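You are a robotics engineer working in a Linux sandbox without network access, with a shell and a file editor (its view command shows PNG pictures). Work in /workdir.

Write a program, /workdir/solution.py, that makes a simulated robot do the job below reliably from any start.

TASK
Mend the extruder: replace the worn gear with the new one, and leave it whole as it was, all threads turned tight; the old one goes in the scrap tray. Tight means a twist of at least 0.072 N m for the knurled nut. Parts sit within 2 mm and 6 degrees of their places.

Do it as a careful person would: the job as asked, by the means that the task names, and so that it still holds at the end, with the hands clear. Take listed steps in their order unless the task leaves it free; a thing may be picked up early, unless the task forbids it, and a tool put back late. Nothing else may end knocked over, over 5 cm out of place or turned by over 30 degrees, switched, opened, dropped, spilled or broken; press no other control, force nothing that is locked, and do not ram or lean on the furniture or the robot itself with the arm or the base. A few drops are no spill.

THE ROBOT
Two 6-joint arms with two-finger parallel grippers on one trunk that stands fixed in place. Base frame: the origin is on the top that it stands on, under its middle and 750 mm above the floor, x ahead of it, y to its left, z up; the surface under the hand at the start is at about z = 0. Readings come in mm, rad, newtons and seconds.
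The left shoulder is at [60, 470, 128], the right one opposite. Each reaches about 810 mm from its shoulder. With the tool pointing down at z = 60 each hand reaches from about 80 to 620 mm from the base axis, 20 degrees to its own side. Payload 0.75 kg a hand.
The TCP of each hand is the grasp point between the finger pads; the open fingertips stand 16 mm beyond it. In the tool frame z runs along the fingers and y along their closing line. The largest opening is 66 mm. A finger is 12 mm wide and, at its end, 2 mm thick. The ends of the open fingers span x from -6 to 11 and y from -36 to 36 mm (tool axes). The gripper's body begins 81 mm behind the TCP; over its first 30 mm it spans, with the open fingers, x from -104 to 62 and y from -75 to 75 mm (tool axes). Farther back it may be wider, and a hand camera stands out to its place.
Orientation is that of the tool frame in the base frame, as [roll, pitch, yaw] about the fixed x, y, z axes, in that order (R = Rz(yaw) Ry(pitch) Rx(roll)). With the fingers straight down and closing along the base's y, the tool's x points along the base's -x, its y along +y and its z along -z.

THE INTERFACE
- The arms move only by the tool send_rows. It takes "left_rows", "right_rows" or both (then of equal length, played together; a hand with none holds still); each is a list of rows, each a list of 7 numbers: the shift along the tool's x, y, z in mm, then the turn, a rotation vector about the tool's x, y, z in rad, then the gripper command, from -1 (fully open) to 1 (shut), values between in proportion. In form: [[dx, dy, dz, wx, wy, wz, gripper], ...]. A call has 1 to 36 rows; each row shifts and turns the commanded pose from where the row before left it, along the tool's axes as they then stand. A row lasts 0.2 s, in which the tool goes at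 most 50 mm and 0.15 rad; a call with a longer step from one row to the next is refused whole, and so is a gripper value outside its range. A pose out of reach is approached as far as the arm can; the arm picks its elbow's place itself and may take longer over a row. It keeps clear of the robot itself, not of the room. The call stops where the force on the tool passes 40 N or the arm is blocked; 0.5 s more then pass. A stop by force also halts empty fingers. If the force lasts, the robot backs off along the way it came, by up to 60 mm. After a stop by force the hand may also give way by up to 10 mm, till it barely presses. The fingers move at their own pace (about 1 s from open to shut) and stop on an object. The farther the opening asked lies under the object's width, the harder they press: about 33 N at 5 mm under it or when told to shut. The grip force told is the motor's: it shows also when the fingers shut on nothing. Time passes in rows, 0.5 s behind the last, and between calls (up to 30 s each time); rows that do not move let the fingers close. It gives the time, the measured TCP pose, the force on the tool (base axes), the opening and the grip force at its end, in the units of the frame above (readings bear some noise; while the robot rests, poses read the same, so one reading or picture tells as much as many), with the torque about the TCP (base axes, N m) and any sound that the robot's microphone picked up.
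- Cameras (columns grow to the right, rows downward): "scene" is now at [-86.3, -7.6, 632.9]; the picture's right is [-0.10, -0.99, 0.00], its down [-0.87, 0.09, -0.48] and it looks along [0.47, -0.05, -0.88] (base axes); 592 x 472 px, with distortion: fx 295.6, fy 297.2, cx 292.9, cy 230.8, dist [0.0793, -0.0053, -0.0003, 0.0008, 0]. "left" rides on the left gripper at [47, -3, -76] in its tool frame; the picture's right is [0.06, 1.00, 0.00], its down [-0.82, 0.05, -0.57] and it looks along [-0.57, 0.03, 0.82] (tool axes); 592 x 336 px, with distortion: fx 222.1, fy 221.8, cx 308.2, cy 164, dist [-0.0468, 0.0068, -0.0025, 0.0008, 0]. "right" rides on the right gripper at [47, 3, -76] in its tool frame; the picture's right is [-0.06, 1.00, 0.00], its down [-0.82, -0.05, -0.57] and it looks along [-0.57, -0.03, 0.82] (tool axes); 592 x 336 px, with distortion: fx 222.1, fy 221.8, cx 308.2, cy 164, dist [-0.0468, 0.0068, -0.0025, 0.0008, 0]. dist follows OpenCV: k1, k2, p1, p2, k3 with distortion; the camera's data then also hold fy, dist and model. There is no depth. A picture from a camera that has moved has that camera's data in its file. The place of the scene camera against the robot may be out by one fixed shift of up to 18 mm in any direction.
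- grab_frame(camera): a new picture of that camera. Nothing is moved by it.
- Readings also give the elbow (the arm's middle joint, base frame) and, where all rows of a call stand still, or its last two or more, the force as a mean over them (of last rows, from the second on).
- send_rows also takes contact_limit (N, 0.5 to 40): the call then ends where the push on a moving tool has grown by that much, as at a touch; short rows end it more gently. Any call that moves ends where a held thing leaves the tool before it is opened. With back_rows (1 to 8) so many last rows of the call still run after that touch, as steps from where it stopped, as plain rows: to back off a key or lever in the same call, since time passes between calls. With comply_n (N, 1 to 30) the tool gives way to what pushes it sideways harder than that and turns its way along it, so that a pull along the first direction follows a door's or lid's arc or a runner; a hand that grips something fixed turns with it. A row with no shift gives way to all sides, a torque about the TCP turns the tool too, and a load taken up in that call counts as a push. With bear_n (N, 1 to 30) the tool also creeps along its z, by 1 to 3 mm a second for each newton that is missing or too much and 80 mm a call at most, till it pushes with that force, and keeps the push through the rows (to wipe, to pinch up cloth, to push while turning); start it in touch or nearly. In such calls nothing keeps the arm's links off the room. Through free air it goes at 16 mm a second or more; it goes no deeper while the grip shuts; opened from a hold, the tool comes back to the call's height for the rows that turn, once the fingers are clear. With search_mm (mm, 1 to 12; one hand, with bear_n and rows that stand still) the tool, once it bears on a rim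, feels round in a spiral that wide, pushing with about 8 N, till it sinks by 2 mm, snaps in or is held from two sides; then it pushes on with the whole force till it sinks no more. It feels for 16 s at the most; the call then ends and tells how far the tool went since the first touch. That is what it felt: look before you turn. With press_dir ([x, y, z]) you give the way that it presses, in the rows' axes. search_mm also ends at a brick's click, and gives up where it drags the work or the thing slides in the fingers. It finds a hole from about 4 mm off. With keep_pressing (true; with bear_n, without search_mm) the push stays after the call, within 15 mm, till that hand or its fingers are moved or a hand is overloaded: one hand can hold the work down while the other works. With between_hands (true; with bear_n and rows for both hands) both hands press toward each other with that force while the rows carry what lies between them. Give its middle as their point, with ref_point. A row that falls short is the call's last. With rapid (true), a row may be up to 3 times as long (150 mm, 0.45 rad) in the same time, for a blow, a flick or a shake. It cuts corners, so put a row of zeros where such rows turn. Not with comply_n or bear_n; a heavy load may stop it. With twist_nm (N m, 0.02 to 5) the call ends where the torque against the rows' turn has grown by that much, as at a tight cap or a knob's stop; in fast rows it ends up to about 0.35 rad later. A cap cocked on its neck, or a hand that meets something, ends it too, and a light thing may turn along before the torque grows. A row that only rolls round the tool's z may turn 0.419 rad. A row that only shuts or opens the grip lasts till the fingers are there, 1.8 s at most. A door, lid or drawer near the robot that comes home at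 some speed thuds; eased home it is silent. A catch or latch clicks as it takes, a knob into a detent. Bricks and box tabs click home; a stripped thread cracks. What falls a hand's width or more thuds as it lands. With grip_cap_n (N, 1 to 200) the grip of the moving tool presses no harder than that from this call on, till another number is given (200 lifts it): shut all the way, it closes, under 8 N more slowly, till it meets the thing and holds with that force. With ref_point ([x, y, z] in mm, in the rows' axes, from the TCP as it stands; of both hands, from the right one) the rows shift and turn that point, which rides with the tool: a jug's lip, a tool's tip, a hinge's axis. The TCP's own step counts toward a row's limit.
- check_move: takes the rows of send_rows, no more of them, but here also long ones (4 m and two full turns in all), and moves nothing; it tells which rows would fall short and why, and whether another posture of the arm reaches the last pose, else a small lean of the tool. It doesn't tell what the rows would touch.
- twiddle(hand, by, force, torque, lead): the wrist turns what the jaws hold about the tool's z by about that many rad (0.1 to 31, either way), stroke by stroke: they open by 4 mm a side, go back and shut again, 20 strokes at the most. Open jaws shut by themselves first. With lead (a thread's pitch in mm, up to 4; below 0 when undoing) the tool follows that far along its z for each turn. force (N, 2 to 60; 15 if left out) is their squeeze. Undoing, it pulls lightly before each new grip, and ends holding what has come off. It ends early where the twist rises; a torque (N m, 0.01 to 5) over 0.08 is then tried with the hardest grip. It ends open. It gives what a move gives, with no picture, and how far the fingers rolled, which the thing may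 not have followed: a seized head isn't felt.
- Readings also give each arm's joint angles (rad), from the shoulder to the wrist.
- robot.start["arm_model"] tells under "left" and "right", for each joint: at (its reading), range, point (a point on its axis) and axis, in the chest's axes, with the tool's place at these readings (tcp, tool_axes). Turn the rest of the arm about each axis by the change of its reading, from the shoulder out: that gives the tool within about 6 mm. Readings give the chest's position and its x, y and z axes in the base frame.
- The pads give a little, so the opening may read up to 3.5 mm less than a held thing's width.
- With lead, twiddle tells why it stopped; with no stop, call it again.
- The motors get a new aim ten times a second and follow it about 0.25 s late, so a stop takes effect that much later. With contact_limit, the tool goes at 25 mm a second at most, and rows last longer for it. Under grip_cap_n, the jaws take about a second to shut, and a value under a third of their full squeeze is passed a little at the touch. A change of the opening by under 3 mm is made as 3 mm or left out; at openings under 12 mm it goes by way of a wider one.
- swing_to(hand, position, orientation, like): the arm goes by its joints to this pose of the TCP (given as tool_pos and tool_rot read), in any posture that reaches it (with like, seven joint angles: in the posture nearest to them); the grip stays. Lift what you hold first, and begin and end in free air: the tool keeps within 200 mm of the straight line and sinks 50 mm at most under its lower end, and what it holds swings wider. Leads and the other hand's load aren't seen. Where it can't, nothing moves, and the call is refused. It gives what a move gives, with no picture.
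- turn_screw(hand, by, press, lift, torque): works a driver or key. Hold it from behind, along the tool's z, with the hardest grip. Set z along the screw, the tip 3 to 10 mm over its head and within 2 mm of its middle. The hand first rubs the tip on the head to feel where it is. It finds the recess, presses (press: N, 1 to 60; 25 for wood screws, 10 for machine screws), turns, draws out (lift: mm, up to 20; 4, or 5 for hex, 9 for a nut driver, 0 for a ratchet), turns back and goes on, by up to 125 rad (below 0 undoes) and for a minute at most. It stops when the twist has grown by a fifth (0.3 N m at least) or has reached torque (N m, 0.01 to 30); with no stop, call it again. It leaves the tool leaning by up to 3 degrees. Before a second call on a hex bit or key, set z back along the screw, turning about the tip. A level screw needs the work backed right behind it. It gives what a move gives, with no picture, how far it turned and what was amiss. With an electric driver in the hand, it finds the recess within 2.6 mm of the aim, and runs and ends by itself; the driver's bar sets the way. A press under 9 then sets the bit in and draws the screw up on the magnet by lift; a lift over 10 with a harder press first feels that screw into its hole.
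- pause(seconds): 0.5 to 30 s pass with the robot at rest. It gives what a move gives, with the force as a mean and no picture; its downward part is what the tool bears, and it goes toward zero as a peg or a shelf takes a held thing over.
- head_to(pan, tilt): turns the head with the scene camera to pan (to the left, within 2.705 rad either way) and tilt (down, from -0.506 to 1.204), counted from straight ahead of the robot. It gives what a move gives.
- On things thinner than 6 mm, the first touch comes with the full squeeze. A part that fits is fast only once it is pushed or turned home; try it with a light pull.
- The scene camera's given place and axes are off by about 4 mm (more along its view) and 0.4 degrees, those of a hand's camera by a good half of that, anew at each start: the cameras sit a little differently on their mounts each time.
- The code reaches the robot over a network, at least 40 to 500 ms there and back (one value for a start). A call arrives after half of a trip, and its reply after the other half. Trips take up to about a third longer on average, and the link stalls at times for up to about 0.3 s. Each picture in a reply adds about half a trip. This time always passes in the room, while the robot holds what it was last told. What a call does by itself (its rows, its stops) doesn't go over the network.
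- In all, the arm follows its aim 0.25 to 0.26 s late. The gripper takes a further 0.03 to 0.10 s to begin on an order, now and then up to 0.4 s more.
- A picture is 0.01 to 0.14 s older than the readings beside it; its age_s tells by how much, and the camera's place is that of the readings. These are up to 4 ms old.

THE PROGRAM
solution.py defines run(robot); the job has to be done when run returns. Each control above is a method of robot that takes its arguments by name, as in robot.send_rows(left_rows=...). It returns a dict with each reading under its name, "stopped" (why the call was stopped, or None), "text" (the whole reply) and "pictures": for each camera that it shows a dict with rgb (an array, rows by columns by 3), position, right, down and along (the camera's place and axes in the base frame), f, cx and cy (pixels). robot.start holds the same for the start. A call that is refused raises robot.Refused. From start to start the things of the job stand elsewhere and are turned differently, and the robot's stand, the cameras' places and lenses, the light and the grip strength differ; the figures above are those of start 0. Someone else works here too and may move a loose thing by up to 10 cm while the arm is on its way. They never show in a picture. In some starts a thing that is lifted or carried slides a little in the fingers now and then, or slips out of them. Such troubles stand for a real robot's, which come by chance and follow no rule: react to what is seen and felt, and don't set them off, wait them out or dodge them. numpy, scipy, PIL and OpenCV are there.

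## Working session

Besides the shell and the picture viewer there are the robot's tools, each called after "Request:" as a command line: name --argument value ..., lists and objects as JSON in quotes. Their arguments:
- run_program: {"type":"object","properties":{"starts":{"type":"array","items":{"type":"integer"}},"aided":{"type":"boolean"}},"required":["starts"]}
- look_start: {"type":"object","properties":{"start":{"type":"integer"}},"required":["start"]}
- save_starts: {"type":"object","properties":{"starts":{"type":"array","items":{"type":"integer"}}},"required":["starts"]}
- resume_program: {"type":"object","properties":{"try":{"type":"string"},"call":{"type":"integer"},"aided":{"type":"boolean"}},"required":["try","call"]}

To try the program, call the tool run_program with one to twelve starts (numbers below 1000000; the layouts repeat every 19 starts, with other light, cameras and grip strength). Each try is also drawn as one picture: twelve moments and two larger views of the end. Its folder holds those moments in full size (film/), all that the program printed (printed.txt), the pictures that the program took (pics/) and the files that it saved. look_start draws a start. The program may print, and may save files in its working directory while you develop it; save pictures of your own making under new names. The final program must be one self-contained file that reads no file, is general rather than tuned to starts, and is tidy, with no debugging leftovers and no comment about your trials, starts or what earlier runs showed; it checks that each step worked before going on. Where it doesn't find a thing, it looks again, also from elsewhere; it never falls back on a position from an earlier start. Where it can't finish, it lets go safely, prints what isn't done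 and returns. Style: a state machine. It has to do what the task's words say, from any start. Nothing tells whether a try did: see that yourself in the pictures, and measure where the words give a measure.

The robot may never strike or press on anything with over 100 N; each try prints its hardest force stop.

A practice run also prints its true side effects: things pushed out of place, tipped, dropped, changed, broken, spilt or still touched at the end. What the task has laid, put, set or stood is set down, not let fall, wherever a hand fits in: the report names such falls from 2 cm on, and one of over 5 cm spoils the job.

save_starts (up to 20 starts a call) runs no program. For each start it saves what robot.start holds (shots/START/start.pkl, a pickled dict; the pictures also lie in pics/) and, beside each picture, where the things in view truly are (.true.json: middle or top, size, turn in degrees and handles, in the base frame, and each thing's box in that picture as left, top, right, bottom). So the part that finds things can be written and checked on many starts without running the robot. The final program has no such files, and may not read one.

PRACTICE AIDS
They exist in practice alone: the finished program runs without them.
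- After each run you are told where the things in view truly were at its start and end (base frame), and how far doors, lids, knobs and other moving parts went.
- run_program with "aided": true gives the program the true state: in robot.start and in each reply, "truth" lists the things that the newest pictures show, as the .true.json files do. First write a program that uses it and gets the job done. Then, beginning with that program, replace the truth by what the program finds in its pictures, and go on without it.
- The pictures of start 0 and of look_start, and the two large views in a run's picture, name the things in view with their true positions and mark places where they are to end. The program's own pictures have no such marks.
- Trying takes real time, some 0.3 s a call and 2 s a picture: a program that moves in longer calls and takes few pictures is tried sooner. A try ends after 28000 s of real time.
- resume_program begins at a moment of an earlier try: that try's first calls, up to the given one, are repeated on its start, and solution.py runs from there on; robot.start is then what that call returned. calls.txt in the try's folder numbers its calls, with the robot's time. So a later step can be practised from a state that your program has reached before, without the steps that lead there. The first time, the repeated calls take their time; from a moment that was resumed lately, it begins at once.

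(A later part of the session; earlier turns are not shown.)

```bash
cd /workdir; sed -n 1,322p src/e_job.py
```

```text
# ---------------------------------------------------------------- the job

GOOD_FIT, FAIR_FIT = 0.65, 0.55                             # shares of a model's edges that the picture bears out
LIKE_ENOUGH = 0.8                                           # the likeness at which a small part counts as seen
HOLD_SPREAD = np.array([0.004, 0.04, 0.004, 3, 0.4, 2])     # how a part may lie in the fingers, in the tool's axes
SEAT_SPREAD = np.array([0.003, 0.003, 0.003, 0.2, 0.2, 3])  # and how on its shaft or studs
POST_GRIP = 66                                              # the height at which the left hand holds a post
POST_LEAN = np.radians(70)
STROKE_GAP = 35                                             # as clear of the nut in the fingers as of the other one
DRAG = 0.12                                                 # how far the extruder turns along with the tightening
SEATED_TWIST, TIGHT_TWISTS = 0.05, (0.12, 0.1)              # N m; the stop comes some 0.02 before the nut has them
NIP = 0.2                                                   # a last turn, since a stop turns the nut back a little
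STEADYING = np.array([0, 0, -7])                            # the push that keeps the extruder from turning along
MOST_VISITS, MOST_TROUBLES = 30, 8                          # in any one state


class Part:
    """A part that comes off. Its frame is under its middle; the TCP takes it grip above that."""

    def __init__(self, name, shape, width, grip, seat, tip, yaws):
        self.name, self.shape, self.width, self.grip = name, shape, width, grip
        self.seat, self.tip = np.array(seat), tip       # its place on the extruder, and the top of what it goes over
        self.yaws = yaws                                # headings, in the extruder's frame, in which the fingers fit
        self.middle = np.array([0, 0, shape()[0].z1 / 2])
        self.is_round, self.must_stand = width < 20, True
        self.mounted = self.tight = self.is_upset = False
        self.lift = 0.0                                 # how far it is above its seat while mounted
        self.pose = None                                # how it lies while loose
        self.place, self.yaw = None, 0.0                # where and how it was last, while it is missing

    def mount(self, lift):
        self.mounted, self.is_upset, self.lift = True, False, lift if lift > 1.5 else 0.0

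    def lose(self, T, is_upset=True):
        self.mounted, self.tight, self.pose = False, False, None
        self.place, self.yaw = app(T, self.middle), yaw_of(T)
        self.is_upset |= is_upset

    def stances(self, p):
        """The poses in which it can stand at p; once it is upset, also those in which it can lie there."""
        yaws = [turn([0, 0, self.yaw + a]) for a in np.arange(-6, 6) * np.pi / 12]
        turns = [np.eye(3)] if self.is_round else yaws
        if self.is_round and self.is_upset:
            turns += [turn([np.pi, 0, 0])] + [R @ R @ turn([0, np.pi / 2, 0]) for R in yaws]
        return [pose(R, p + (self.middle if R[2, 2] ** 2 > 0.5 else [0, 0, self.width / 2]) - R @ self.middle)
                for R in turns]

    def corners(self):
        return np.vstack([solid.corners for solid in self.shape()])

    def is_tipped(self):
        return bool(self.pose[2, 2] < 0.99)

    def floor(self, T):
        """The height of what it rests on in the pose T."""
        return app(T, self.corners())[:, 2].min()

    def is_taken_low(self, T):
        """True if the fingers, in the tool pose T, take it from right down on what it rests on."""
        return T[2, 2] > -0.99 or self.is_tipped() or not self.is_round

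    def grips(self):
        """The tool poses that take it as it lies, each with the width that the fingers meet."""
        R, middle = self.pose[:3, :3], app(self.pose, self.middle)
        height = middle[2] - self.floor(self.pose)
        if abs(R[2, 2]) > 0.7:
            lines = [(R @ [np.cos(a), np.sin(a), 0], self.width) for a in (ALL_ROUND if self.is_round else self.yaws)]
        else:
            lines = [(sign * line, width) for sign in (1, -1)
                     for line, width in ((np.cross(R[:, 2], [0, 0, 1]), self.width), (R[:, 2], 2 * self.middle[2]))]
        for line, width in lines:
            y = unit(line * [1, 1, 0])
            x = np.cross([0, 0, 1], y)
            for lean, aside in [(lean, 0) for lean in LEANS] + [(0, -6), (0, 6)] * self.is_tipped():
                axes = np.c_[x, y, np.cross(x, y)] @ turn([0, -lean, 0])
                inside = [2, 0, self.grip - self.middle[2]]
                if self.is_taken_low(axes):
                    inside = [3.6 + aside, 0, 16 - (height - 5 * abs(np.sin(lean))) / np.cos(lean)]
                yield pose(axes, middle - axes @ inside), width

    def righting(self, hold):
        """The lean of the hand with which the held part is put down, and how far from upright that leaves it."""
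        tilt = np.arctan2(-hold[0, 2], -hold[2, 2]) if abs(hold[1, 2]) < 0.7 else np.pi / 2
        lean = np.clip(tilt, LEANS[0], LEANS[-1])
        helps = abs(tilt - lean) < 0.2 or self.must_stand and abs(abs(tilt) - np.pi / 2) > 0.3
        return helps * lean, tilt - helps * lean


class Job:
    def __init__(self, robot):
        self.robot = robot
        self.mishaps = (Trouble, robot.Refused, cv2.error, np.linalg.LinAlgError)
        self.right, self.left = self.arms = Arm(robot, 'right'), Arm(robot, 'left')
        self.right.other, self.left.other = self.left, self.right
        between_posts = np.radians([45, 225, 33, 57, 213, 237])
        self.nuts = [Part('knurled nut', nut_shape, 18, 21, [*stud, NUT_SEAT], STUD_TIP, ALL_ROUND) for stud in STUDS]
        self.cover = Part('cover', cover_shape, 42, 17.7, [0, 0, COVER_SEAT], STUD_TIP, np.arange(4) * np.pi / 2)
        self.worn = Part('worn gear', worn_gear_shape, 18, 25.5, [0, 0, GEAR_SEAT], SHAFT_TIP, between_posts)
        self.new = Part('new gear', new_gear_shape, 18, 25.5, [0, 0, GEAR_SEAT], SHAFT_TIP, between_posts)
        self.parts = [*self.nuts, self.cover, self.worn, self.new]
        for part in self.parts[:4]:
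            part.mounted = True
        self.worn.must_stand = False
        self.frame = self.scrap = self.holding = self.first_view = None
        self.first_yaw = 0.0
        self.scene_error = np.zeros(3)
        self.checked = False
        self.changes, self.dead_ends, self.failed_grips = [], [], []
        self.visits, self.troubles = Counter(), Counter()

    # ---- what is where

    def missing(self):
        return [part for part in self.parts
                if not part.mounted and part.pose is None and all(arm.part is not part for arm in self.arms)]

    def loose(self):
        return [part for part in self.parts if part.pose is not None]

    def awkward(self):
        """The loose parts that have tipped over, or lie on or next to the extruder."""
        return [part for part in self.loose()
                if part.must_stand and part.is_tipped() or apart(part.pose[:3, 3], self.frame[:3, 3]) < 80]

    def topmost(self):
        """The mounted parts that nothing covers."""
        layers = self.nuts, [self.cover], [self.worn, self.new]
        return next(filter(None, ([part for part in layer if part.mounted] for layer in layers)), [])

    def pose_of(self, part):
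        return self.frame @ shift(*part.seat) @ shift(z=part.lift) if part.mounted else part.pose

    def is_scrapped(self):
        gear = self.worn
        return gear.pose is not None and np.abs(app(inv(self.scrap) @ gear.pose, gear.middle)[:2]).max() < 40

    def roomy_side(self):
        """A point on the bench, well away from the extruder, where a hand can lean."""
        return np.array([160, self.frame[1, 3] + 150])

    # ---- looking

    def scene(self):
        picture = self.robot.grab_frame(camera='scene')['pictures']['scene']
        axes = turn(rotvec(np.array([picture['right'], picture['down'], picture['along']]).T))
        view = View(picture, pose(axes, picture['position'] - self.scene_error))
        for arm in self.arms:
            arm.hide_in(view)
        return view

    def bench_view(self):
        """The scene with the hands stood back and the extruder left out."""
        self.stand_both_back()
        view = self.scene()
        for solid in self.extruder_shape(*self.parts):
            view.hide(solid.corners * [1.1, 1.1, 1], self.frame)
        return view

    def extruder_shape(self, *others):
        solids = body_shape()
        for part in self.parts:
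            if part.mounted or part in others:
                solids += part.shape(*(part.seat + [0, 0, part.lift]))
        return solids

    def extruder_shapes(self):
        """How the extruder may look: a missing cover may have fallen back on it."""
        return [self.extruder_shape()] + [self.extruder_shape(self.cover)] * (self.cover in self.missing())

    def set_frame(self, T):
        top = app(T, [0, 0, 80])
        self.frame = upright(top - [0, 0, 80], yaw_of(T))
        self.right.posts['extruder'] = self.left.posts['extruder'] = (top, 40, 112)

    def overviews(self):
        """Pictures of the bench from ever new places: the scene camera's, then the hands' from high up."""
        self.stand_both_back()
        yield self.scene(), LEVEL
        for arm in self.arms:
            p = np.array([LANE, 230 * arm.sign, 230])
            for aside in (0, 2, -2):
                arm.travel(hand(p, arm.bearing(p) + aside))
                yield arm.look(), FREE
            self.stand_back(arm)

    def find_large(self, name, shapes, z, smallest, largest):
        """The rough pose of a thing that shows a red patch of this size at height z."""
        for view, spread in self.overviews():
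            fits = [view.find(shape, [upright(p, yaw) for yaw in np.arange(36) * np.pi / 18], 25, spread)
                    for p in view.patches('red', z, smallest, largest) for shape in shapes]
            T, share = max(fits, key=lambda fit: fit[1], default=(None, 0))
            if share > FAIR_FIT:
                return upright([*T[:2, 3], 0], yaw_of(T))
        raise Trouble(f'the {name} is nowhere to be seen')

    def survey(self, arm, shape, guess, height):
        """Looks at a thing from many sides, which sets the arm's offsets and its camera's place. Returns its pose."""
        top, T, views, sightings = np.array([0, 0, height]), guess, [], []
        low, span = arm.sweep(app(guess, top + [0, 0, 60]), 13)
        for share, ahead, aside, up in ((0.5, -20, 0, 85), (0.5, 0, 0, 55), (0.25, -10, 35, 60), (0, 0, 0, 55),
                                        (0.25, -10, -35, 60), (0.5, -45, 0, 65), (0.75, 0, 20, 55), (1, -10, 0, 55)):
            heading = low + share * span
            p = app(T, top) + turn([0, 0, heading]) @ [ahead, aside, up + max(70 - height, 0)]
            target = max((hand(p - [back, 0, 0], heading) for back in (0, 15, 30, 45)),
                         key=lambda target: min(arm.room(target), 10))
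            if views and arm.room(target) < 10:
                continue
            arm.travel(target)
            arm.droop += 0.7 * (arm.q - arm.aim)
            views.append(arm.look())
            seen, fit = views[-1].find(shape, [T], 15, FREE) if sightings else (T, 0)
            if fit < GOOD_FIT:
                seen, fit = views[-1].find(shape, [T @ upright([0, 0, 0], a) for a in np.arange(-3, 4) * 0.1], 70, FREE)
            if fit > GOOD_FIT:
                T = seen
                sightings.append((views[-1], seen))
        if len(sightings) < 5:
            raise Trouble(f'the {arm.side} hand gets too few good views')
        arm.balance = np.median([view.balance for view in views], 0)
        arm.fit_eye(views)
        return arm.fit_offsets(sightings, top, yaw_of(guess))

    def measure_hold(self, arm, view):
        """Sees how the part lies in the fingers, and hides it from other fits in this view."""
        tool, shape = arm.tool(), arm.part.shape()
        T, share = view.fit(shape, tool @ arm.hold, HOLD_SPREAD, tool[:3, :3])
        if share < GOOD_FIT:
            slides = [nudged(np.eye(4), np.array([0, pitch, 0, x, 0, z]), PAD) @ arm.hold
                      for pitch in (0, -0.15, 0.15) for x in (0, -4, 4) for z in (0, 4, 8)]
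            fits = [view.fit(shape, tool @ hold, HOLD_SPREAD, tool[:3, :3]) for hold in slides]
            T, share = max([(T, share + 0.15), *fits], key=lambda fit: fit[1])
        if share > FAIR_FIT:
            arm.hold = inv(tool) @ T
        view.hide(arm.part.corners() * [1.1, 1.1, 1], tool @ arm.hold)

    def glance(self):
        """Looks at the extruder from where the right hand is. Returns the view, or None if it does not show."""
        arm, shapes = self.right, self.extruder_shapes()
        view = arm.look()
        if arm.part:
            self.measure_hold(arm, view)
        if self.holding:
            view.hide(BOTH_FINGERS, self.at_post(self.frame, *self.holding))
        guess = upright([*self.frame[:2, 3], 0], yaw_of(self.frame))
        fits = [view.fit(shape, guess, LEVEL) for shape in shapes]
        fits += [view.find(shape, [guess], 12, LEVEL) for shape in shapes]
        if max(share for _, share in fits) < GOOD_FIT:
            guesses = [guess @ upright([0, 0, 0], a) for a in np.arange(-6, 7) * 0.1]
            fits += [view.find(shape, guesses, 25, LEVEL) for shape in shapes]
        T, share = max(fits, key=lambda fit: fit[1])
        if share < FAIR_FIT:
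            return None
        self.set_frame(T)
        return view

    def inspect(self, over):
        """Looks at the extruder from the tool pose over(), which depends on where the extruder stands."""
        for _ in range(3):
            before = self.frame
            self.right.travel(over())
            view = self.glance()
            if view is None:
                raise Trouble('the extruder is not where it was')
            if apart(self.frame[:3, 3], before[:3, 3]) < 5:
                return view
        raise Trouble('the extruder does not stay put')

    def lift_seen(self, part):
        """Looks for the part on its shaft or studs, from up to three sides: how far above its seat, or None."""
        over = [*part.seat[:2], max(part.seat[2], COVER_SEAT) + 55]
        shape, spread, least = part.shape(), SEAT_SPREAD, GOOD_FIT
        if part is self.new:
            shape, spread, least = NEW_GEAR_FACE, SEAT_SPREAD + [0, 0, 0, 0.5, 0.5, 0], FAIR_FIT
        low, span = self.right.sweep(app(self.frame, over), 14)
        for heading in (low + span / 2, low, low + span):
            view = self.inspect(lambda: hand(app(self.frame, over), heading) @ shift(x=8))
            seat = self.frame @ shift(*part.seat)
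            T, share = max((view.fit(shape, seat @ shift(z=lift), spread)
                            for lift in np.arange(0, part.tip - part.seat[2] - 3, 2.5)), key=lambda fit: fit[1])
            x, y, lift = app(inv(seat), T[:3, 3])
            if share > least and np.hypot(x, y) < 2 and lift > -2.5:
                return lift
        return None

    def sight_tray(self):
        """Looks at the scrap tray from above with the left hand."""
        arm = self.left
        arm.travel(arm.facing(app(self.scrap, [0, 0, 90])))
        T, share = arm.look().find(SCRAP_SHAPE, [self.scrap], 15, STANDING)
        self.scrap = T if share > FAIR_FIT else None
        if self.scrap is None:
            raise Trouble('the scrap tray is not where it was')

    def viewpoint(self, arm, p, z, former=()):
        """The tool pose at height z that shows p best, from another side than the former views. None if none does."""
        shape, choices = self.extruder_shape(), []
        for heading in ALL_ROUND:
            for back in range(0, 161, 20):
                T = hand([*p[:2], z], heading) @ shift(x=back)
                T[2, 3] = max(z, CRUISE) if apart(T[:3, 3], self.frame[:3, 3]) < 80 else z
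                if arm.reaches(T[:3, 3]) and arm.room(T) > 15:
                    eye, aim = app(inv(self.frame), [(T @ arm.eye)[:3, 3], p])
                    is_hidden = first_hits(shape, eye, (aim - eye)[None])[1][0] < 0.95
                    turns = [abs(wrap(heading - yaw_of(view.camera @ inv(arm.eye)))) for view in former]
                    choices.append((arm.merit(T) - back + 40 * min([1.5, *turns]) - 100 * is_hidden, T))
                    break
        return max(choices, key=lambda choice: choice[0], default=(0, None))[1]

    def look_closely(self, arm, p, former=()):
        """A view of a loose part whose middle is at p."""
        T = self.viewpoint(arm, p, p[2] + 50, former)
        if T is None:
            raise Trouble(f'the {arm.side} hand has no room for a look')
        arm.travel(T)
        return arm.look()

    def hide_others(self, view, part):
        """Leaves out of the view the known parts that could be taken for this one."""
        for other in self.loose() + [other for other in self.topmost() if other.is_round]:
            if other is not part:
                view.hide(other.corners() * [1.1, 1.1, 1], self.pose_of(other))
```

```bash
cd /workdir; cat src/a_head.py; sed -n 130,295p src/c_view.py
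```

```text
"""Mends the extruder: the worn gear is swapped for the new one and goes in the scrap tray.

The job is a state machine (class Job). Each state looks, acts, checks the outcome and names
the next state. Things are found by fitting small solid models to the edges in a picture.
Lengths are in mm, angles in rad, and a pose is a 4 x 4 matrix in the base frame.
"""
from collections import Counter
from contextlib import suppress

import cv2
import numpy as np
from scipy.optimize import least_squares
from scipy.spatial import ConvexHull
from scipy.spatial.transform import Rotation


class Trouble(Exception):
    """A step did not work out; the state that it belongs to may be tried again."""


class Slipped(Trouble):
    """The part has left the fingers."""


# ---------------------------------------------------------------- poses

def turn(vector):
    return Rotation.from_rotvec(vector).as_matrix()


def rotvec(R):
    return Rotation.from_matrix(R).as_rotvec()


def pose(R=np.eye(3), p=(0, 0, 0)):
    T = np.eye(4)
    T[:3, :3], T[:3, 3] = R, p
    return T


def upright(p, yaw=0.0):
    return pose(turn([0, 0, yaw]), p)


def shift(x=0.0, y=0.0, z=0.0):
    return pose(p=(x, y, z))


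def inv(T):
    return pose(T[:3, :3].T, -T[:3, :3].T @ T[:3, 3])


def app(T, points):
    return np.asarray(points) @ T[:3, :3].T + T[:3, 3]


def yaw_of(T):
    return np.arctan2(-T[0, 1], T[1, 1])


def wrap(angle):
    return (angle + np.pi) % (2 * np.pi) - np.pi


def unit(vectors):
    return vectors / np.maximum(np.linalg.norm(vectors, axis=-1, keepdims=True), 1e-9)


def apart(a, b):
    """Distance of two points on the bench."""
    return float(np.hypot(a[0] - b[0], a[1] - b[1]))


def nudged(T, x, centre):
    """T turned by x[:3] about its own point centre, and shifted by x[3:] along its own axes."""
    R = turn(x[:3])
    return T @ pose(R, x[3:] + centre - R @ centre)


def robust_fit(residuals, x, weights, spread, reach):
    """Gauss-Newton steps on six pose numbers; spread is their prior, reach the search range in px."""
    for _ in range(3):
        r = residuals(x)
        J = np.array([(residuals(x + d) - r) / d.sum() for d in np.diag([1e-4] * 3 + [1e-2] * 3)]).T
        w = weights / (1 + (5 * r / reach) ** 2) / (reach / 3) ** 2
        x = x - np.linalg.solve(J.T @ (w[:, None] * J) + np.diag(spread ** -2.0), J.T @ (w * r) + x / spread ** 2)
    return x



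    def borders(self, solids, T):
        """The model's visible borders between two paints: points, pixels, normals, tints and weights."""
        eye = app(inv(T), self.camera[:3, 3])
        edges = [solid.edges(eye) for solid in solids]
        owner = np.concatenate([[k] * len(points) for k, (points, _) in enumerate(edges)])
        P, along = (np.vstack(column) for column in zip(*edges))
        rays, pixels = P - eye, self.project(P, T)
        distance, across = np.linalg.norm(rays, axis=1), np.cross(along, rays)
        weights = np.array([solid.weight for solid in solids])[owner]
        column, row = np.clip(pixels, 0, self.size - 1).astype(int).T
        keep = ((pixels > 4) & (pixels < self.size - 5)).all(1) & (self.hidden[row, column] == 0)
        keep &= (weights > 0) & (np.linalg.norm(across, axis=1) > 0.15 * distance)
        P, along, rays, pixels, distance, across, weights, owner = (
            a[keep] for a in (P, along, rays, pixels, distance, unit(across), weights, owner))
        paints = np.array([paint for solid in solids for paint in (solid.paint, solid.wall)] + ['ground'])
        keep, own, sides = np.ones(len(P), bool), np.zeros(len(P), bool), []
        for sign in (1, -1):
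            near, t = first_hits(solids, eye, rays + sign * 0.15 * across)
            far, _ = first_hits(solids, eye, rays + sign * across * (1.5 * distance / self.picture['f'])[:, None])
            is_own = near // 2 == owner
            keep &= (t - 1) * distance > -2.5 - 3 * is_own
            keep &= (paints[near] == paints[far]) | (paints[near] == 'shade')
            own |= is_own
            sides.append(paints[near])
        sides = np.array(sides)
        keep &= own & (sides[0] != sides[1]) & (sides != 'any').all(0) & ~np.isin(sides, ['shade', 'ground']).all(0)
        tints = np.zeros((len(P), 3))
        for paint, tint in TINTS.items():
            tints[sides[0] == paint], tints[sides[1] == paint] = tint, -tint
        normals = unit(self.project(P + 0.1 * along, T) - pixels)[:, ::-1] * [1, -1]
        normals *= np.sign(((self.project(P + 0.1 * across, T) - pixels) * normals).sum(1))[:, None]
        return P[keep], pixels[keep], normals[keep], tints[keep], weights[keep]

    def edges_near(self, pixels, normals, tints, reach):
        """The best edge along each normal within reach px, and its strength from 0 to 1."""
        s = np.arange(-reach - 1, reach + 1.01, 0.5)
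        profile = 0
        for aside in (-0.8, 0, 0.8):
            at = (pixels + aside * normals[:, ::-1] * [-1, 1])[:, None] + s[:, None] * normals[:, None]
            at = at.astype(np.float32)
            profile += cv2.remap(self.rgb, at[..., 0], at[..., 1], cv2.INTER_CUBIC, borderMode=cv2.BORDER_REPLICATE) / 3
        slope = slopes(profile[:, 2:] - profile[:, :-2], tints[:, None])
        before, here, after, s = slope[:, :-2], slope[:, 1:-1], slope[:, 2:], s[2:-2]
        peak = (here >= after) & (here > before) & (here > 4)
        merit = peak * np.sqrt(np.clip(here, 0, 80)) * np.exp(-0.5 * (s / (0.8 * reach)) ** 2)
        best, found = (np.arange(len(pixels)), merit.argmax(1)), merit.max(1) > 0
        bend = np.minimum(before[best] - 2 * here[best] + after[best], -1e-6)
        offset = np.where(found, s[best[1]] + 0.25 * (before[best] - after[best]) / bend, 0)
        return pixels + offset[:, None] * normals, found * np.sqrt(np.clip(here[best] / 25, 0, 1))

    def fit(self, solids, guess, spread, axes=np.eye(3)):
        """The pose near guess at which the model lies on the picture's edges, and the share of it that does."""
        centre, local = np.array([0, 0, max(solid.z1 for solid in solids) - 10]), guess[:3, :3].T @ axes

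        def moved(x):
            return nudged(guess, np.r_[local @ x[:3], local @ x[3:]], centre)

        x, T = np.zeros(6), guess
        for reach in (6, 4, 3, 2, 2):
            P, pixels, normals, tints, weights = self.borders(solids, T)
            if len(P) < 12:
                return guess, 0.0
            seen, strength = self.edges_near(pixels, normals, tints, reach)

            def residuals(x):
                return ((self.project(P, moved(x)) - seen) * normals).sum(1)

            x = robust_fit(residuals, x, strength * weights, spread, reach)
            T = moved(x)
        return T, float(weights[(strength > 0) & (np.abs(residuals(x)) < 0.8)].sum() / weights.sum())

    def likeness(self, solids, T):
        """How surely a small part shows at T (1 and more is sure), and the count of its edges.

        A bright colour speaks for a part. A dull one may be a shadow's, so its edges have to be crisp.
        """
        _, pixels, normals, tints, weights = self.borders(solids, T)
        if weights.sum() < 25:
            return 0.0, 0
        seen, strength = self.edges_near(pixels, normals, tints, 2)
        is_near = np.linalg.norm(seen - pixels, axis=1) < 0.8
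        inside = np.zeros_like(self.hidden)
        self.fill(inside, solids[0].corners, T, 1)
        around = cv2.dilate(inside, np.ones((9, 9), np.uint8)) - cv2.dilate(inside, np.ones((3, 3), np.uint8))
        paint = solids[0].paint
        within, without = (cv2.mean(self.like[paint], mask & (1 - self.hidden))[0] for mask in (inside, around))
        if paint in ('red', 'brass'):
            return np.average(is_near * strength ** 2, weights=weights) + (within - without) / 2, weights.sum()
        narrow, wide = (self.steps(self.rgb, seen[None], s * normals, tints)[0] for s in (0.7, 3.5))
        is_crisp = is_near & (narrow > np.clip(0.42 * wide, 8, 28))
        return 0.2 + np.average(is_crisp, weights=weights) + (within - without) / 4, weights.sum()

    def steps(self, image, pixels, across, tints):
        """How strongly the colour changes from one side of each pixel to the other; 0 where that is not seen."""
        ahead, behind = (self.sample(image, pixels + sign * across, np.nan) for sign in (1, -1))
        return np.nan_to_num(slopes(ahead - behind, tints))

    def snap(self, solids, guess, radius):
        """The guess, shifted over the bench by up to radius to where its borders meet the sharpest edges."""
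        _, pixels, normals, tints, weights = self.borders(solids, guess)
        if len(pixels) < 12:
            return guess
        middle = app(guess, solids[0].corners.mean(0))
        reach = min(int(radius * self.picture['f'] / np.linalg.norm(middle - self.camera[:3, 3])) + 1, 60)
        shifts = np.mgrid[-reach:reach + 1, -reach:reach + 1].reshape(2, -1).T
        shown = np.where(self.hidden[..., None], np.float32(np.nan), self.rgb)
        steps = self.steps(shown, pixels + shifts[:, None], 0.7 * normals, tints)
        best = shifts[(np.clip(steps, 0, 25) @ weights).argmax()]
        return pose(p=self.point_at(self.project(middle) + best, middle[2]) - middle) @ guess

    def match(self, solids, guess, radius, count=1):
        """The places within radius of guess where the model's colours show best: (merit, pose) each."""
        paints = sorted({solid.paint for solid in solids} & set(self.like))
        labels = np.zeros(self.rgb.shape[:2], np.uint8)
        for solid in sorted(solids, key=lambda solid: solid.z1):
            self.fill(labels, solid.corners, guess, paints.index(solid.paint) + 1 if solid.paint in paints else 0)
        if not labels.any():
            return []
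        top = app(guess, [0, 0, max(solid.z1 for solid in solids if solid.paint in paints)])
        scale = self.picture['f'] / np.linalg.norm(top - self.camera[:3, 3])
        reach, rim = int(radius * scale) + 2, np.ones((2 * int(4 * scale) + 3,) * 2, np.uint8)
        x, y, w, h = cv2.boundingRect(cv2.dilate(labels, rim))
        merit, total = np.zeros((2 * reach + 1,) * 2, np.float32), 0
        for k, paint in enumerate(paints):
            inside = np.uint8(labels[y:y + h, x:x + w] == k + 1)
            around = cv2.dilate(inside, rim) - inside
            if inside.any() and around.any():
                stencil = np.float32(inside / inside.sum() - around / around.sum())
                seen = np.pad(self.like[paint] * (1 - self.hidden), reach)[y:y + h + 2 * reach, x:x + w + 2 * reach]
                weight = np.sqrt(inside.sum()) * (0.5 if paint == 'dark' else 1)
                merit += weight * cv2.matchTemplate(seen, stencil, cv2.TM_CCORR)
                total += weight
        places = []
        for _ in range(count):
            _, best, _, at = cv2.minMaxLoc(merit / max(total, 1))
            there = self.point_at(self.project(top) + at - reach, top[2])
            places.append((best, pose(p=there - top) @ guess))
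            cv2.circle(merit, at, len(rim), 0, -1)
        return places

    def find(self, solids, guesses, radius, spread, tries=4):
        """The best fit of the model within radius of any of the guesses: pose and share."""
        count = -(-tries // len(guesses)) if radius > 25 else 1
        places = sorted((place for guess in guesses for place in self.match(solids, guess, radius, count)),
                        key=lambda place: -place[0])
        best = guesses[0], 0.0
        for merit, T in places[:tries]:
            if merit > 0.2:
                for _, closer in self.match(solids, T, 8):
                    best = max(best, self.fit(solids, closer, spread), key=lambda fit: fit[1])
        return best


def surest(views, solids, guesses, is_possible=lambda middle: True):
    """Fits a small part near each guess (pose, radius, least likeness). The pose that is borne out best, or None."""
    best, most = None, 0
    for guess, radius, least in guesses:
        fits = [view.fit(solids, view.snap(solids, guess, radius), STANDING)[0] for view in views]
        likeness, edges = np.array([view.likeness(solids, T) for view, T in zip(views, fits)]).T
        middles, surplus = [app(T, solids[0].corners.mean(0)) for T in fits], np.maximum(likeness - least + 0.2, 0)
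        first = (surplus * edges).argmax()
        surplus *= [apart(middle, middles[first]) < 5 for middle in middles]
        if surplus.mean() > 0.2 and surplus @ edges > most and is_possible(middles[first]):
            best, most = fits[first], surplus @ edges
    return best
```

```bash
cd /workdir; sed -n 393,720p src/e_job.py
```

```text
    def identify(self, part, T, finder):
        """Looks from close by whether the part is at about T, where the arm finder saw it, and how it lies."""
        p, views = app(T, part.middle), []
        arm = self.arm_for(p)
        lead = np.r_[p[:2], part.floor(T)], 10 if arm is finder else 22
        for count in (3,) if part.is_upset else (1, 3):
            while len(views) < count:
                views.append(self.look_closely(arm, p, views))
            part.pose = self.recognise(views, part, [lead], LIKE_ENOUGH - 0.1 * (count > 1))
            if part.pose is not None:
                break
        if part is self.new and part.is_upset and part.pose is not None:
            shape = part.shape()
            fits = [view.fit(shape, part.pose, STANDING)[0] for view in views]
            teeth, hub = (np.prod([view.roughness(T, 8.8, np.arange(4) + z) for view, T in zip(views, fits)])
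                          for z in (2, 12))
            if hub > teeth:
                part.pose = nudged(part.pose, np.array([np.pi, 0, 0, 0, 0, 0]), part.middle)

    def free_places(self, part, near, arms):
        """Bare places for the part at which these arms have room, the ones close to near first."""
        grid, room, on_tray = (a[::4, ::4] for a in self.scene().free_room())
        grid[..., 2] = TRAY_FLOOR * on_tray
        usable = (room > part.width / 2 + 18) & (grid[..., 0] > 10 + 60 * part.is_upset)
        cost = np.linalg.norm(grid[..., :2] - near[:2], axis=2) - np.minimum(room, 50)
        cost += 100 * on_tray * (len(arms) == 1)
        others = [other.pose[:3, 3] for other in self.loose() if other is not part]
        places = [p for p in grid[usable][np.argsort(cost[usable])] if apart(p, self.frame[:3, 3]) > 85
                  and all(apart(p, other) > 60 for other in others) and all(arm.reaches(p) for arm in arms)]
        return (p for need in (25, 10) for p in places
                if all(arm.room(arm.facing(p + [0, 0, part.grip])) > need for arm in arms))

    # ---- handling

    def at_seat(self, part, yaw, up=0.0):
        """The tool pose that holds the part so far above its seat."""
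        return hand(app(self.frame, part.seat + [0, 0, part.grip + up]), yaw_of(self.frame) + yaw)

    def best_yaw(self, part):
        return yaw_of(self.right.best([self.at_seat(part, yaw) for yaw in part.yaws])) - yaw_of(self.frame)

    def take(self, arm, part, T, width=None):
        """Shuts the fingers on the part, whose pose is T."""
        arm.shut(width or part.width)
        hold = inv(arm.tool()) @ T
        askew = np.arctan2(-hold[1, 0], hold[1, 1])
        hold = hold @ upright([0, 0, 0], askew if part.is_round else wrap(4 * askew) / 4)
        arm.part, arm.hold, part.pose = part, shift(y=-app(hold, part.middle)[1]) @ hold, None

    def choose_grip(self, arm, part, room_later):
        """The grip that keeps clear of other things, has room now and later, and helps to bring the part upright.

        Returns the tool's pose, the width that the fingers meet, and their opening.
        """
        things = [(other.shape(), other.pose) for other in self.loose() if other is not part]
        things.append((self.extruder_shape(), self.frame))
        edges = np.vstack([app(T, solid.edges(np.array([99, 0, 0]))[0]) for shape, T in things for solid in shape])

        def clearance(T, hulls):
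            corners = app(T, np.vstack([hull.corners for hull in hulls]))
            return min(distance_to(hulls, app(inv(T), edges)),
                       *(distance_to(shape, app(inv(where), corners)) for shape, where in things))

        grips = []
        for T, width in part.grips():
            ease = min(arm.ease(G, snug=True) for G in (T, T @ shift(z=-35)))
            if ease < 0:
                continue
            hold, ease = inv(T) @ part.pose, min(ease, 35, room_later(yaw_of(T) - yaw_of(part.pose)))
            merit = ease + 8 * min(ease - 10, 0) + 0.6 * np.clip(arm.room(T), -25, 25) - 2 * arm.winding(T)
            merit -= 60 * part.must_stand * abs(part.righting(hold)[1])
            merit -= (100 if part.is_tipped() else 800) * (1 + T[2, 2])
            merit -= 20 * abs(hold[1, 2]) + 3 * abs(app(hold, part.middle)[0] - 3)
            merit -= 80 * sum(apart(T[:3, 3], G[:3, 3]) < 15 and abs(T[:3, 1] @ G[:3, 1]) > 0.8
                              for G in self.failed_grips)
            for play in (18, 7):
                free = clearance(shift(z=3) @ T, hand_hulls(width, width + play))
                grips.append((merit + play + 40 * min(free, 2.5), T, width, width + play))
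        if not grips:
            raise Trouble(f'the hand cannot get at the {part.name}')
        return max(grips, key=lambda grip: grip[0])[1:]

    def pick_up(self, arm, part, room_later=lambda yaw: np.inf):
        arm.open(part.width + 18)
        self.spot(arm, part)
        target, width, gap = self.choose_grip(arm, part, room_later)
        before = part.pose
        try:
            arm.open(gap)
            arm.travel(target @ shift(z=-35))
            if part.is_tipped() or gap < part.width + 18:
                T = surest([arm.look()], part.shape(), [(part.pose, 4, LIKE_ENOUGH)])
                if T is not None:
                    target, part.pose = pose(p=app(T, part.middle) - app(part.pose, part.middle)) @ target, T
            above = shift(z=6 * part.is_taken_low(target)) @ target
            arm.settle(above @ shift(z=-14), min(1.5, (gap - width) / 10))
            arm.settle(above, 0.8, 4)
            if part.is_taken_low(target):
                arm.glide(-9, 1.5)
                arm.relax()
            self.take(arm, part, part.pose, width)
            if not arm.glide(9, 3):
                raise Trouble(f'what was taken for the {part.name} is fast')
        except Trouble:
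            arm.part = None
            part.lose(before)
            self.failed_grips.append(target)
            if arm.gap < 5:
                self.dead_ends.append(part.place)
            raise
        arm.rise(target[2, 3] + 25)

    def fetch(self, arm, part, **options):
        """Gets a loose part into this hand; from beyond its reach the other hand brings it over."""
        if apart(part.pose[:3, 3], arm.shoulder) > REACH:
            self.stand_both_back()
            places = self.free_places(part, np.array([190, 0]), self.arms)
            self.pick_up(arm.other, part)
            self.put_down(arm.other, places)
            if part.pose is None:
                raise Trouble(f'the {part.name} may have rolled')
        self.stand_back(arm.other)
        self.pick_up(arm, part, **options)
        if part.must_stand and arm.hold[2, 2] > -0.95:
            raise Trouble(f'the {part.name} is not upright in the fingers')

    def put_down(self, arm, places):
        """Stands the held part on the first place with room. Held too far aslant, it is left to tip onto a face."""
        part = arm.part

        def over(z, heading):
            lean, short = part.righting(arm.hold)
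            T = hand([0, 0, 0], heading) @ pose(turn([0, -lean, 0]))
            return pose(p=p + part.middle + [0, 0, z + 4 * bool(short)] - app(T @ arm.hold, part.middle)) @ T

        def has_room(heading):
            T = over(0, heading)
            if arm.ease(T) < 10 or arm.slack(over(30, heading)) < 10:
                return False
            x, y, z = (T @ arm.hold)[:3, 2]
            next_grips = (leaning(p + part.middle, np.arctan2(y, x) + a, LEANS[k]) for a, k in ((0, 0), (np.pi, -1)))
            return z > 0.75 or not part.must_stand or any(arm.ease(G) > 20 for G in next_grips)

        for p in places:
            headings = list(filter(has_room, ALL_ROUND))
            if headings:
                break
        else:
            raise Trouble(f'there is no free place for the {part.name}')
        heading = max(headings, key=lambda heading: arm.merit(over(0, heading)))
        arm.travel(over(30, heading))
        self.measure_hold(arm, arm.look())
        arm.settle(over(6, heading), 1.5)
        if arm.glide(-24):
            raise Trouble(f'the {part.name} finds no ground')
        arm.relax()
        T = arm.tool() @ arm.hold
        if T[2, 2] < 0.98 or part.is_upset:
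            part.lose(upright(p, yaw_of(T)))
        else:
            part.pose = upright([*T[:2, 3], p[2]], yaw_of(T))
        arm.back_off(part.width + 16)

    def stand_back(self, arm):
        p = np.array([190, 340 * arm.sign, 200])
        if np.linalg.norm(arm.aimed()[:3, 3] - p) > 20:
            arm.travel(hand(p, arm.bearing(p)))

    def stand_both_back(self):
        for arm in self.arms:
            self.stand_back(arm)

    def arm_for(self, p):
        """The arm that is nearer to p. The other one stands back."""
        arm = min(self.arms, key=lambda arm: apart(p, arm.shoulder) - 50 * (arm is self.right))
        self.stand_back(arm.other)
        return arm

    def height(self):
        """How high the part in the right hand is on the extruder."""
        return app(inv(self.frame) @ self.right.tool() @ self.right.hold, [0, 0, 0])[2]

    def grasp(self, part, yaw, deeper=0):
        """Takes hold of a part on the extruder."""
        arm = self.right
        arm.open(part.width + (6 if deeper else 12))
        self.inspect(lambda: self.at_seat(part, yaw, 45))
        target = self.at_seat(part, yaw, part.lift) @ shift(x=-4 if deeper else -2)
        arm.settle(shift(z=max(part.tip - part.seat[2], 14)) @ target, 1.2)
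        arm.settle(target, 0.7, 5)
        if not arm.glide(-deeper, 1.5):
            arm.relax()
        self.take(arm, part, self.pose_of(part))

    def draw_off(self, part, limit=LIGHT):
        """Lifts the part in the fingers straight off the extruder. False if it does not follow a light pull."""
        arm = self.right
        if not (arm.glide(6, 1.5, limit) and arm.glide(part.tip + 3 - self.height(), 3, limit + 2)):
            arm.relax()
            return False
        part.mounted, part.lift = False, 0.0
        arm.rise(CRUISE)
        return True

    def slide_on(self, part, yaw):
        """Lowers the held part over its shaft or studs as far as it goes with a light push.

        A nut sinks only a few mm, so it first feels with its rim how high the stud's tip is.
        """
        arm, entry = self.right, 2.6 if part in self.nuts else 6

        def over(z):
            return self.frame @ upright([*part.seat[:2], z], yaw) @ inv(arm.hold)

        def lower(aside, tip, within=0.4):
            arm.settle(over(part.tip + 7), 1.2)
            self.glance()
            arm.settle(over(tip + 2) @ shift(*aside), within, 3)
            arm.glide(-5 - entry, 1)
            height = self.height()
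            arm.relax()
            return height

        self.inspect(lambda: over(STUD_TIP + 28))
        tip = lower((0, 5), part.tip + 1, 0.8) if part in self.nuts else part.tip
        if all(lower(aside, tip) > tip - entry for aside in ((0, 0), (0, 0), (1, 0), (-1, 0), (0, 1), (0, -1))):
            raise Trouble(f'the {part.name} does not go on')
        for force in (HARD, SOFT):
            arm.shut(part.width, force)
            if arm.glide(part.seat[2] - self.height() - 14, 2, LIGHT + 2):
                raise Trouble(f'the {part.name} finds no seat')
            sunk = tip - self.height()
            if sunk > part.tip - part.seat[2] - THREAD_LENGTH - 1.5:
                break
            arm.relax()
        part.mount(self.height() - part.seat[2])

    def press(self, part, most):
        """Presses on the part with the fingertips astride the shaft, until it snaps in or the force is reached."""
        arm, yaw = self.right, self.best_yaw(self.new)

        def astride(up):
            return self.at_seat(part, yaw, up + 2 * part.middle[2] + 16 - part.grip) @ shift(x=-3.6)

        arm.open(10)
        self.inspect(lambda: astride(25))
        arm.settle(astride(max(13, part.lift + 8)), 0.6)
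        arm.glide(-6, 3)
        arm.glide(-12 - part.lift)
        arm.aim = arm.q
        for force in range(10, 60, 3):
            if 'snap' in arm.sounds or arm.force[2] > most or (arm.aimed() - arm.tool())[2, 3] > 8:
                break
            arm.load(np.array([0, 0, -force]))
        arm.back_off(10)

    def swivel(self, angle):
        """Turns the extruder on the bench by the cover in the fingers."""
        arm = self.right
        arm.relax()
        before = yaw_of(arm.tool())
        arm.roll(-angle, 0.06)
        self.set_frame(self.frame @ upright([0, 0, 0], wrap(yaw_of(arm.tool()) - before)))
        arm.relax()

    def swivel_room(self, yaw, angle):
        """The room that the hand has on the cover, at this heading in the extruder's frame, in a turn by angle."""
        arm, T = self.right, self.at_seat(self.cover, yaw)
        stops = 300 * (WRIST_RANGE - abs(arm.unwound(T) + angle - arm.bearing(T[:3, 3])))
        return min(stops, *(arm.room(self.at_seat(self.cover, yaw + a)) for a in np.linspace(0, angle, 5)))

    # ---- holding down

    @staticmethod
    def at_post(frame, stud, heading, back=-1.5, up=0.0, lean=POST_LEAN):
        """The left tool's pose with the fingertips round a post, or so far back and up from there."""
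        return leaning(app(frame, [*stud, POST_GRIP + up]) - turn([0, 0, heading]) @ [back, 0, 0], heading, lean)

    def way_to_post(self, frame, stud, heading):
        """The poses through which the left hand comes: over the bench, for a look, in front of the post, at it."""
        return [hand([170, 50, 170], heading), self.at_post(frame, stud, heading, 70, 65, np.radians(35)),
                self.at_post(frame, stud, heading, 45, 15), self.at_post(frame, stud, heading)]

    def plan_hold(self, turns):
        """The best of these turns of the extruder, with the post and the headings of the left and the right hand."""
        plans = []
        for angle in turns:
            frame = self.frame @ upright([0, 0, 0], angle)
            for stud in STUDS:
                inward = np.arctan2(-stud[1], -stud[0])
                yaws = inward + np.radians([12, 0, -12])
                rooms = [min(self.right.room(self.at_seat(self.worn, yaw + angle)), 25) - k
                         for k, yaw in enumerate(yaws)]
                for aslant in np.radians([-36, -30, -24, -18, -12, 12, 18, 24, 30, 36]):
                    heading = self.left.bearing(app(frame, [*stud, 0])) + aslant
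                    skew = abs(wrap(heading - yaw_of(frame) - inward))
                    if skew < 0.4:
                        room = min(25, *(self.left.room(T) for T in self.way_to_post(frame, stud, heading)[1:]))
                        merit = room + max(rooms) - 10 * abs(angle) - 5 * bool(angle) - 4 * abs(aslant) - 80 * skew ** 2
                        plans.append((merit, angle, stud, heading, yaws[int(np.argmax(rooms))]))
        if not plans:
            raise Trouble('the left hand cannot get at a post')
        return max(plans, key=lambda plan: plan[0])[1:]

    def hold_down(self, stud, heading):
        arm = self.left
        arm.open(20)
        entry, lookout, _, _ = self.way_to_post(self.frame, stud, heading)
        arm.travel(entry)
        self.holding = stud, heading
        arm.go(lookout)
        frame, share = arm.look().find(self.extruder_shape(), [self.frame], 30, FREE)
        if share < GOOD_FIT:
            raise Trouble('the left hand does not see the extruder')
        _, _, front, there = self.way_to_post(frame, stud, heading)
        arm.settle(front, 3, 20)
        arm.settle(self.at_post(frame, stud, heading, 14), 1.2)
        arm.settle(there, 1, 5)
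        arm.open(12)
        if arm.glide(-34, 2):
            raise Trouble('the left hand finds no hold')
        arm.shut(8)
        self.keep_down()

    def keep_down(self):
        self.left.bear(turn([0, 0, self.holding[1]]) @ [2, 0, -22])

    def release_post(self):
```

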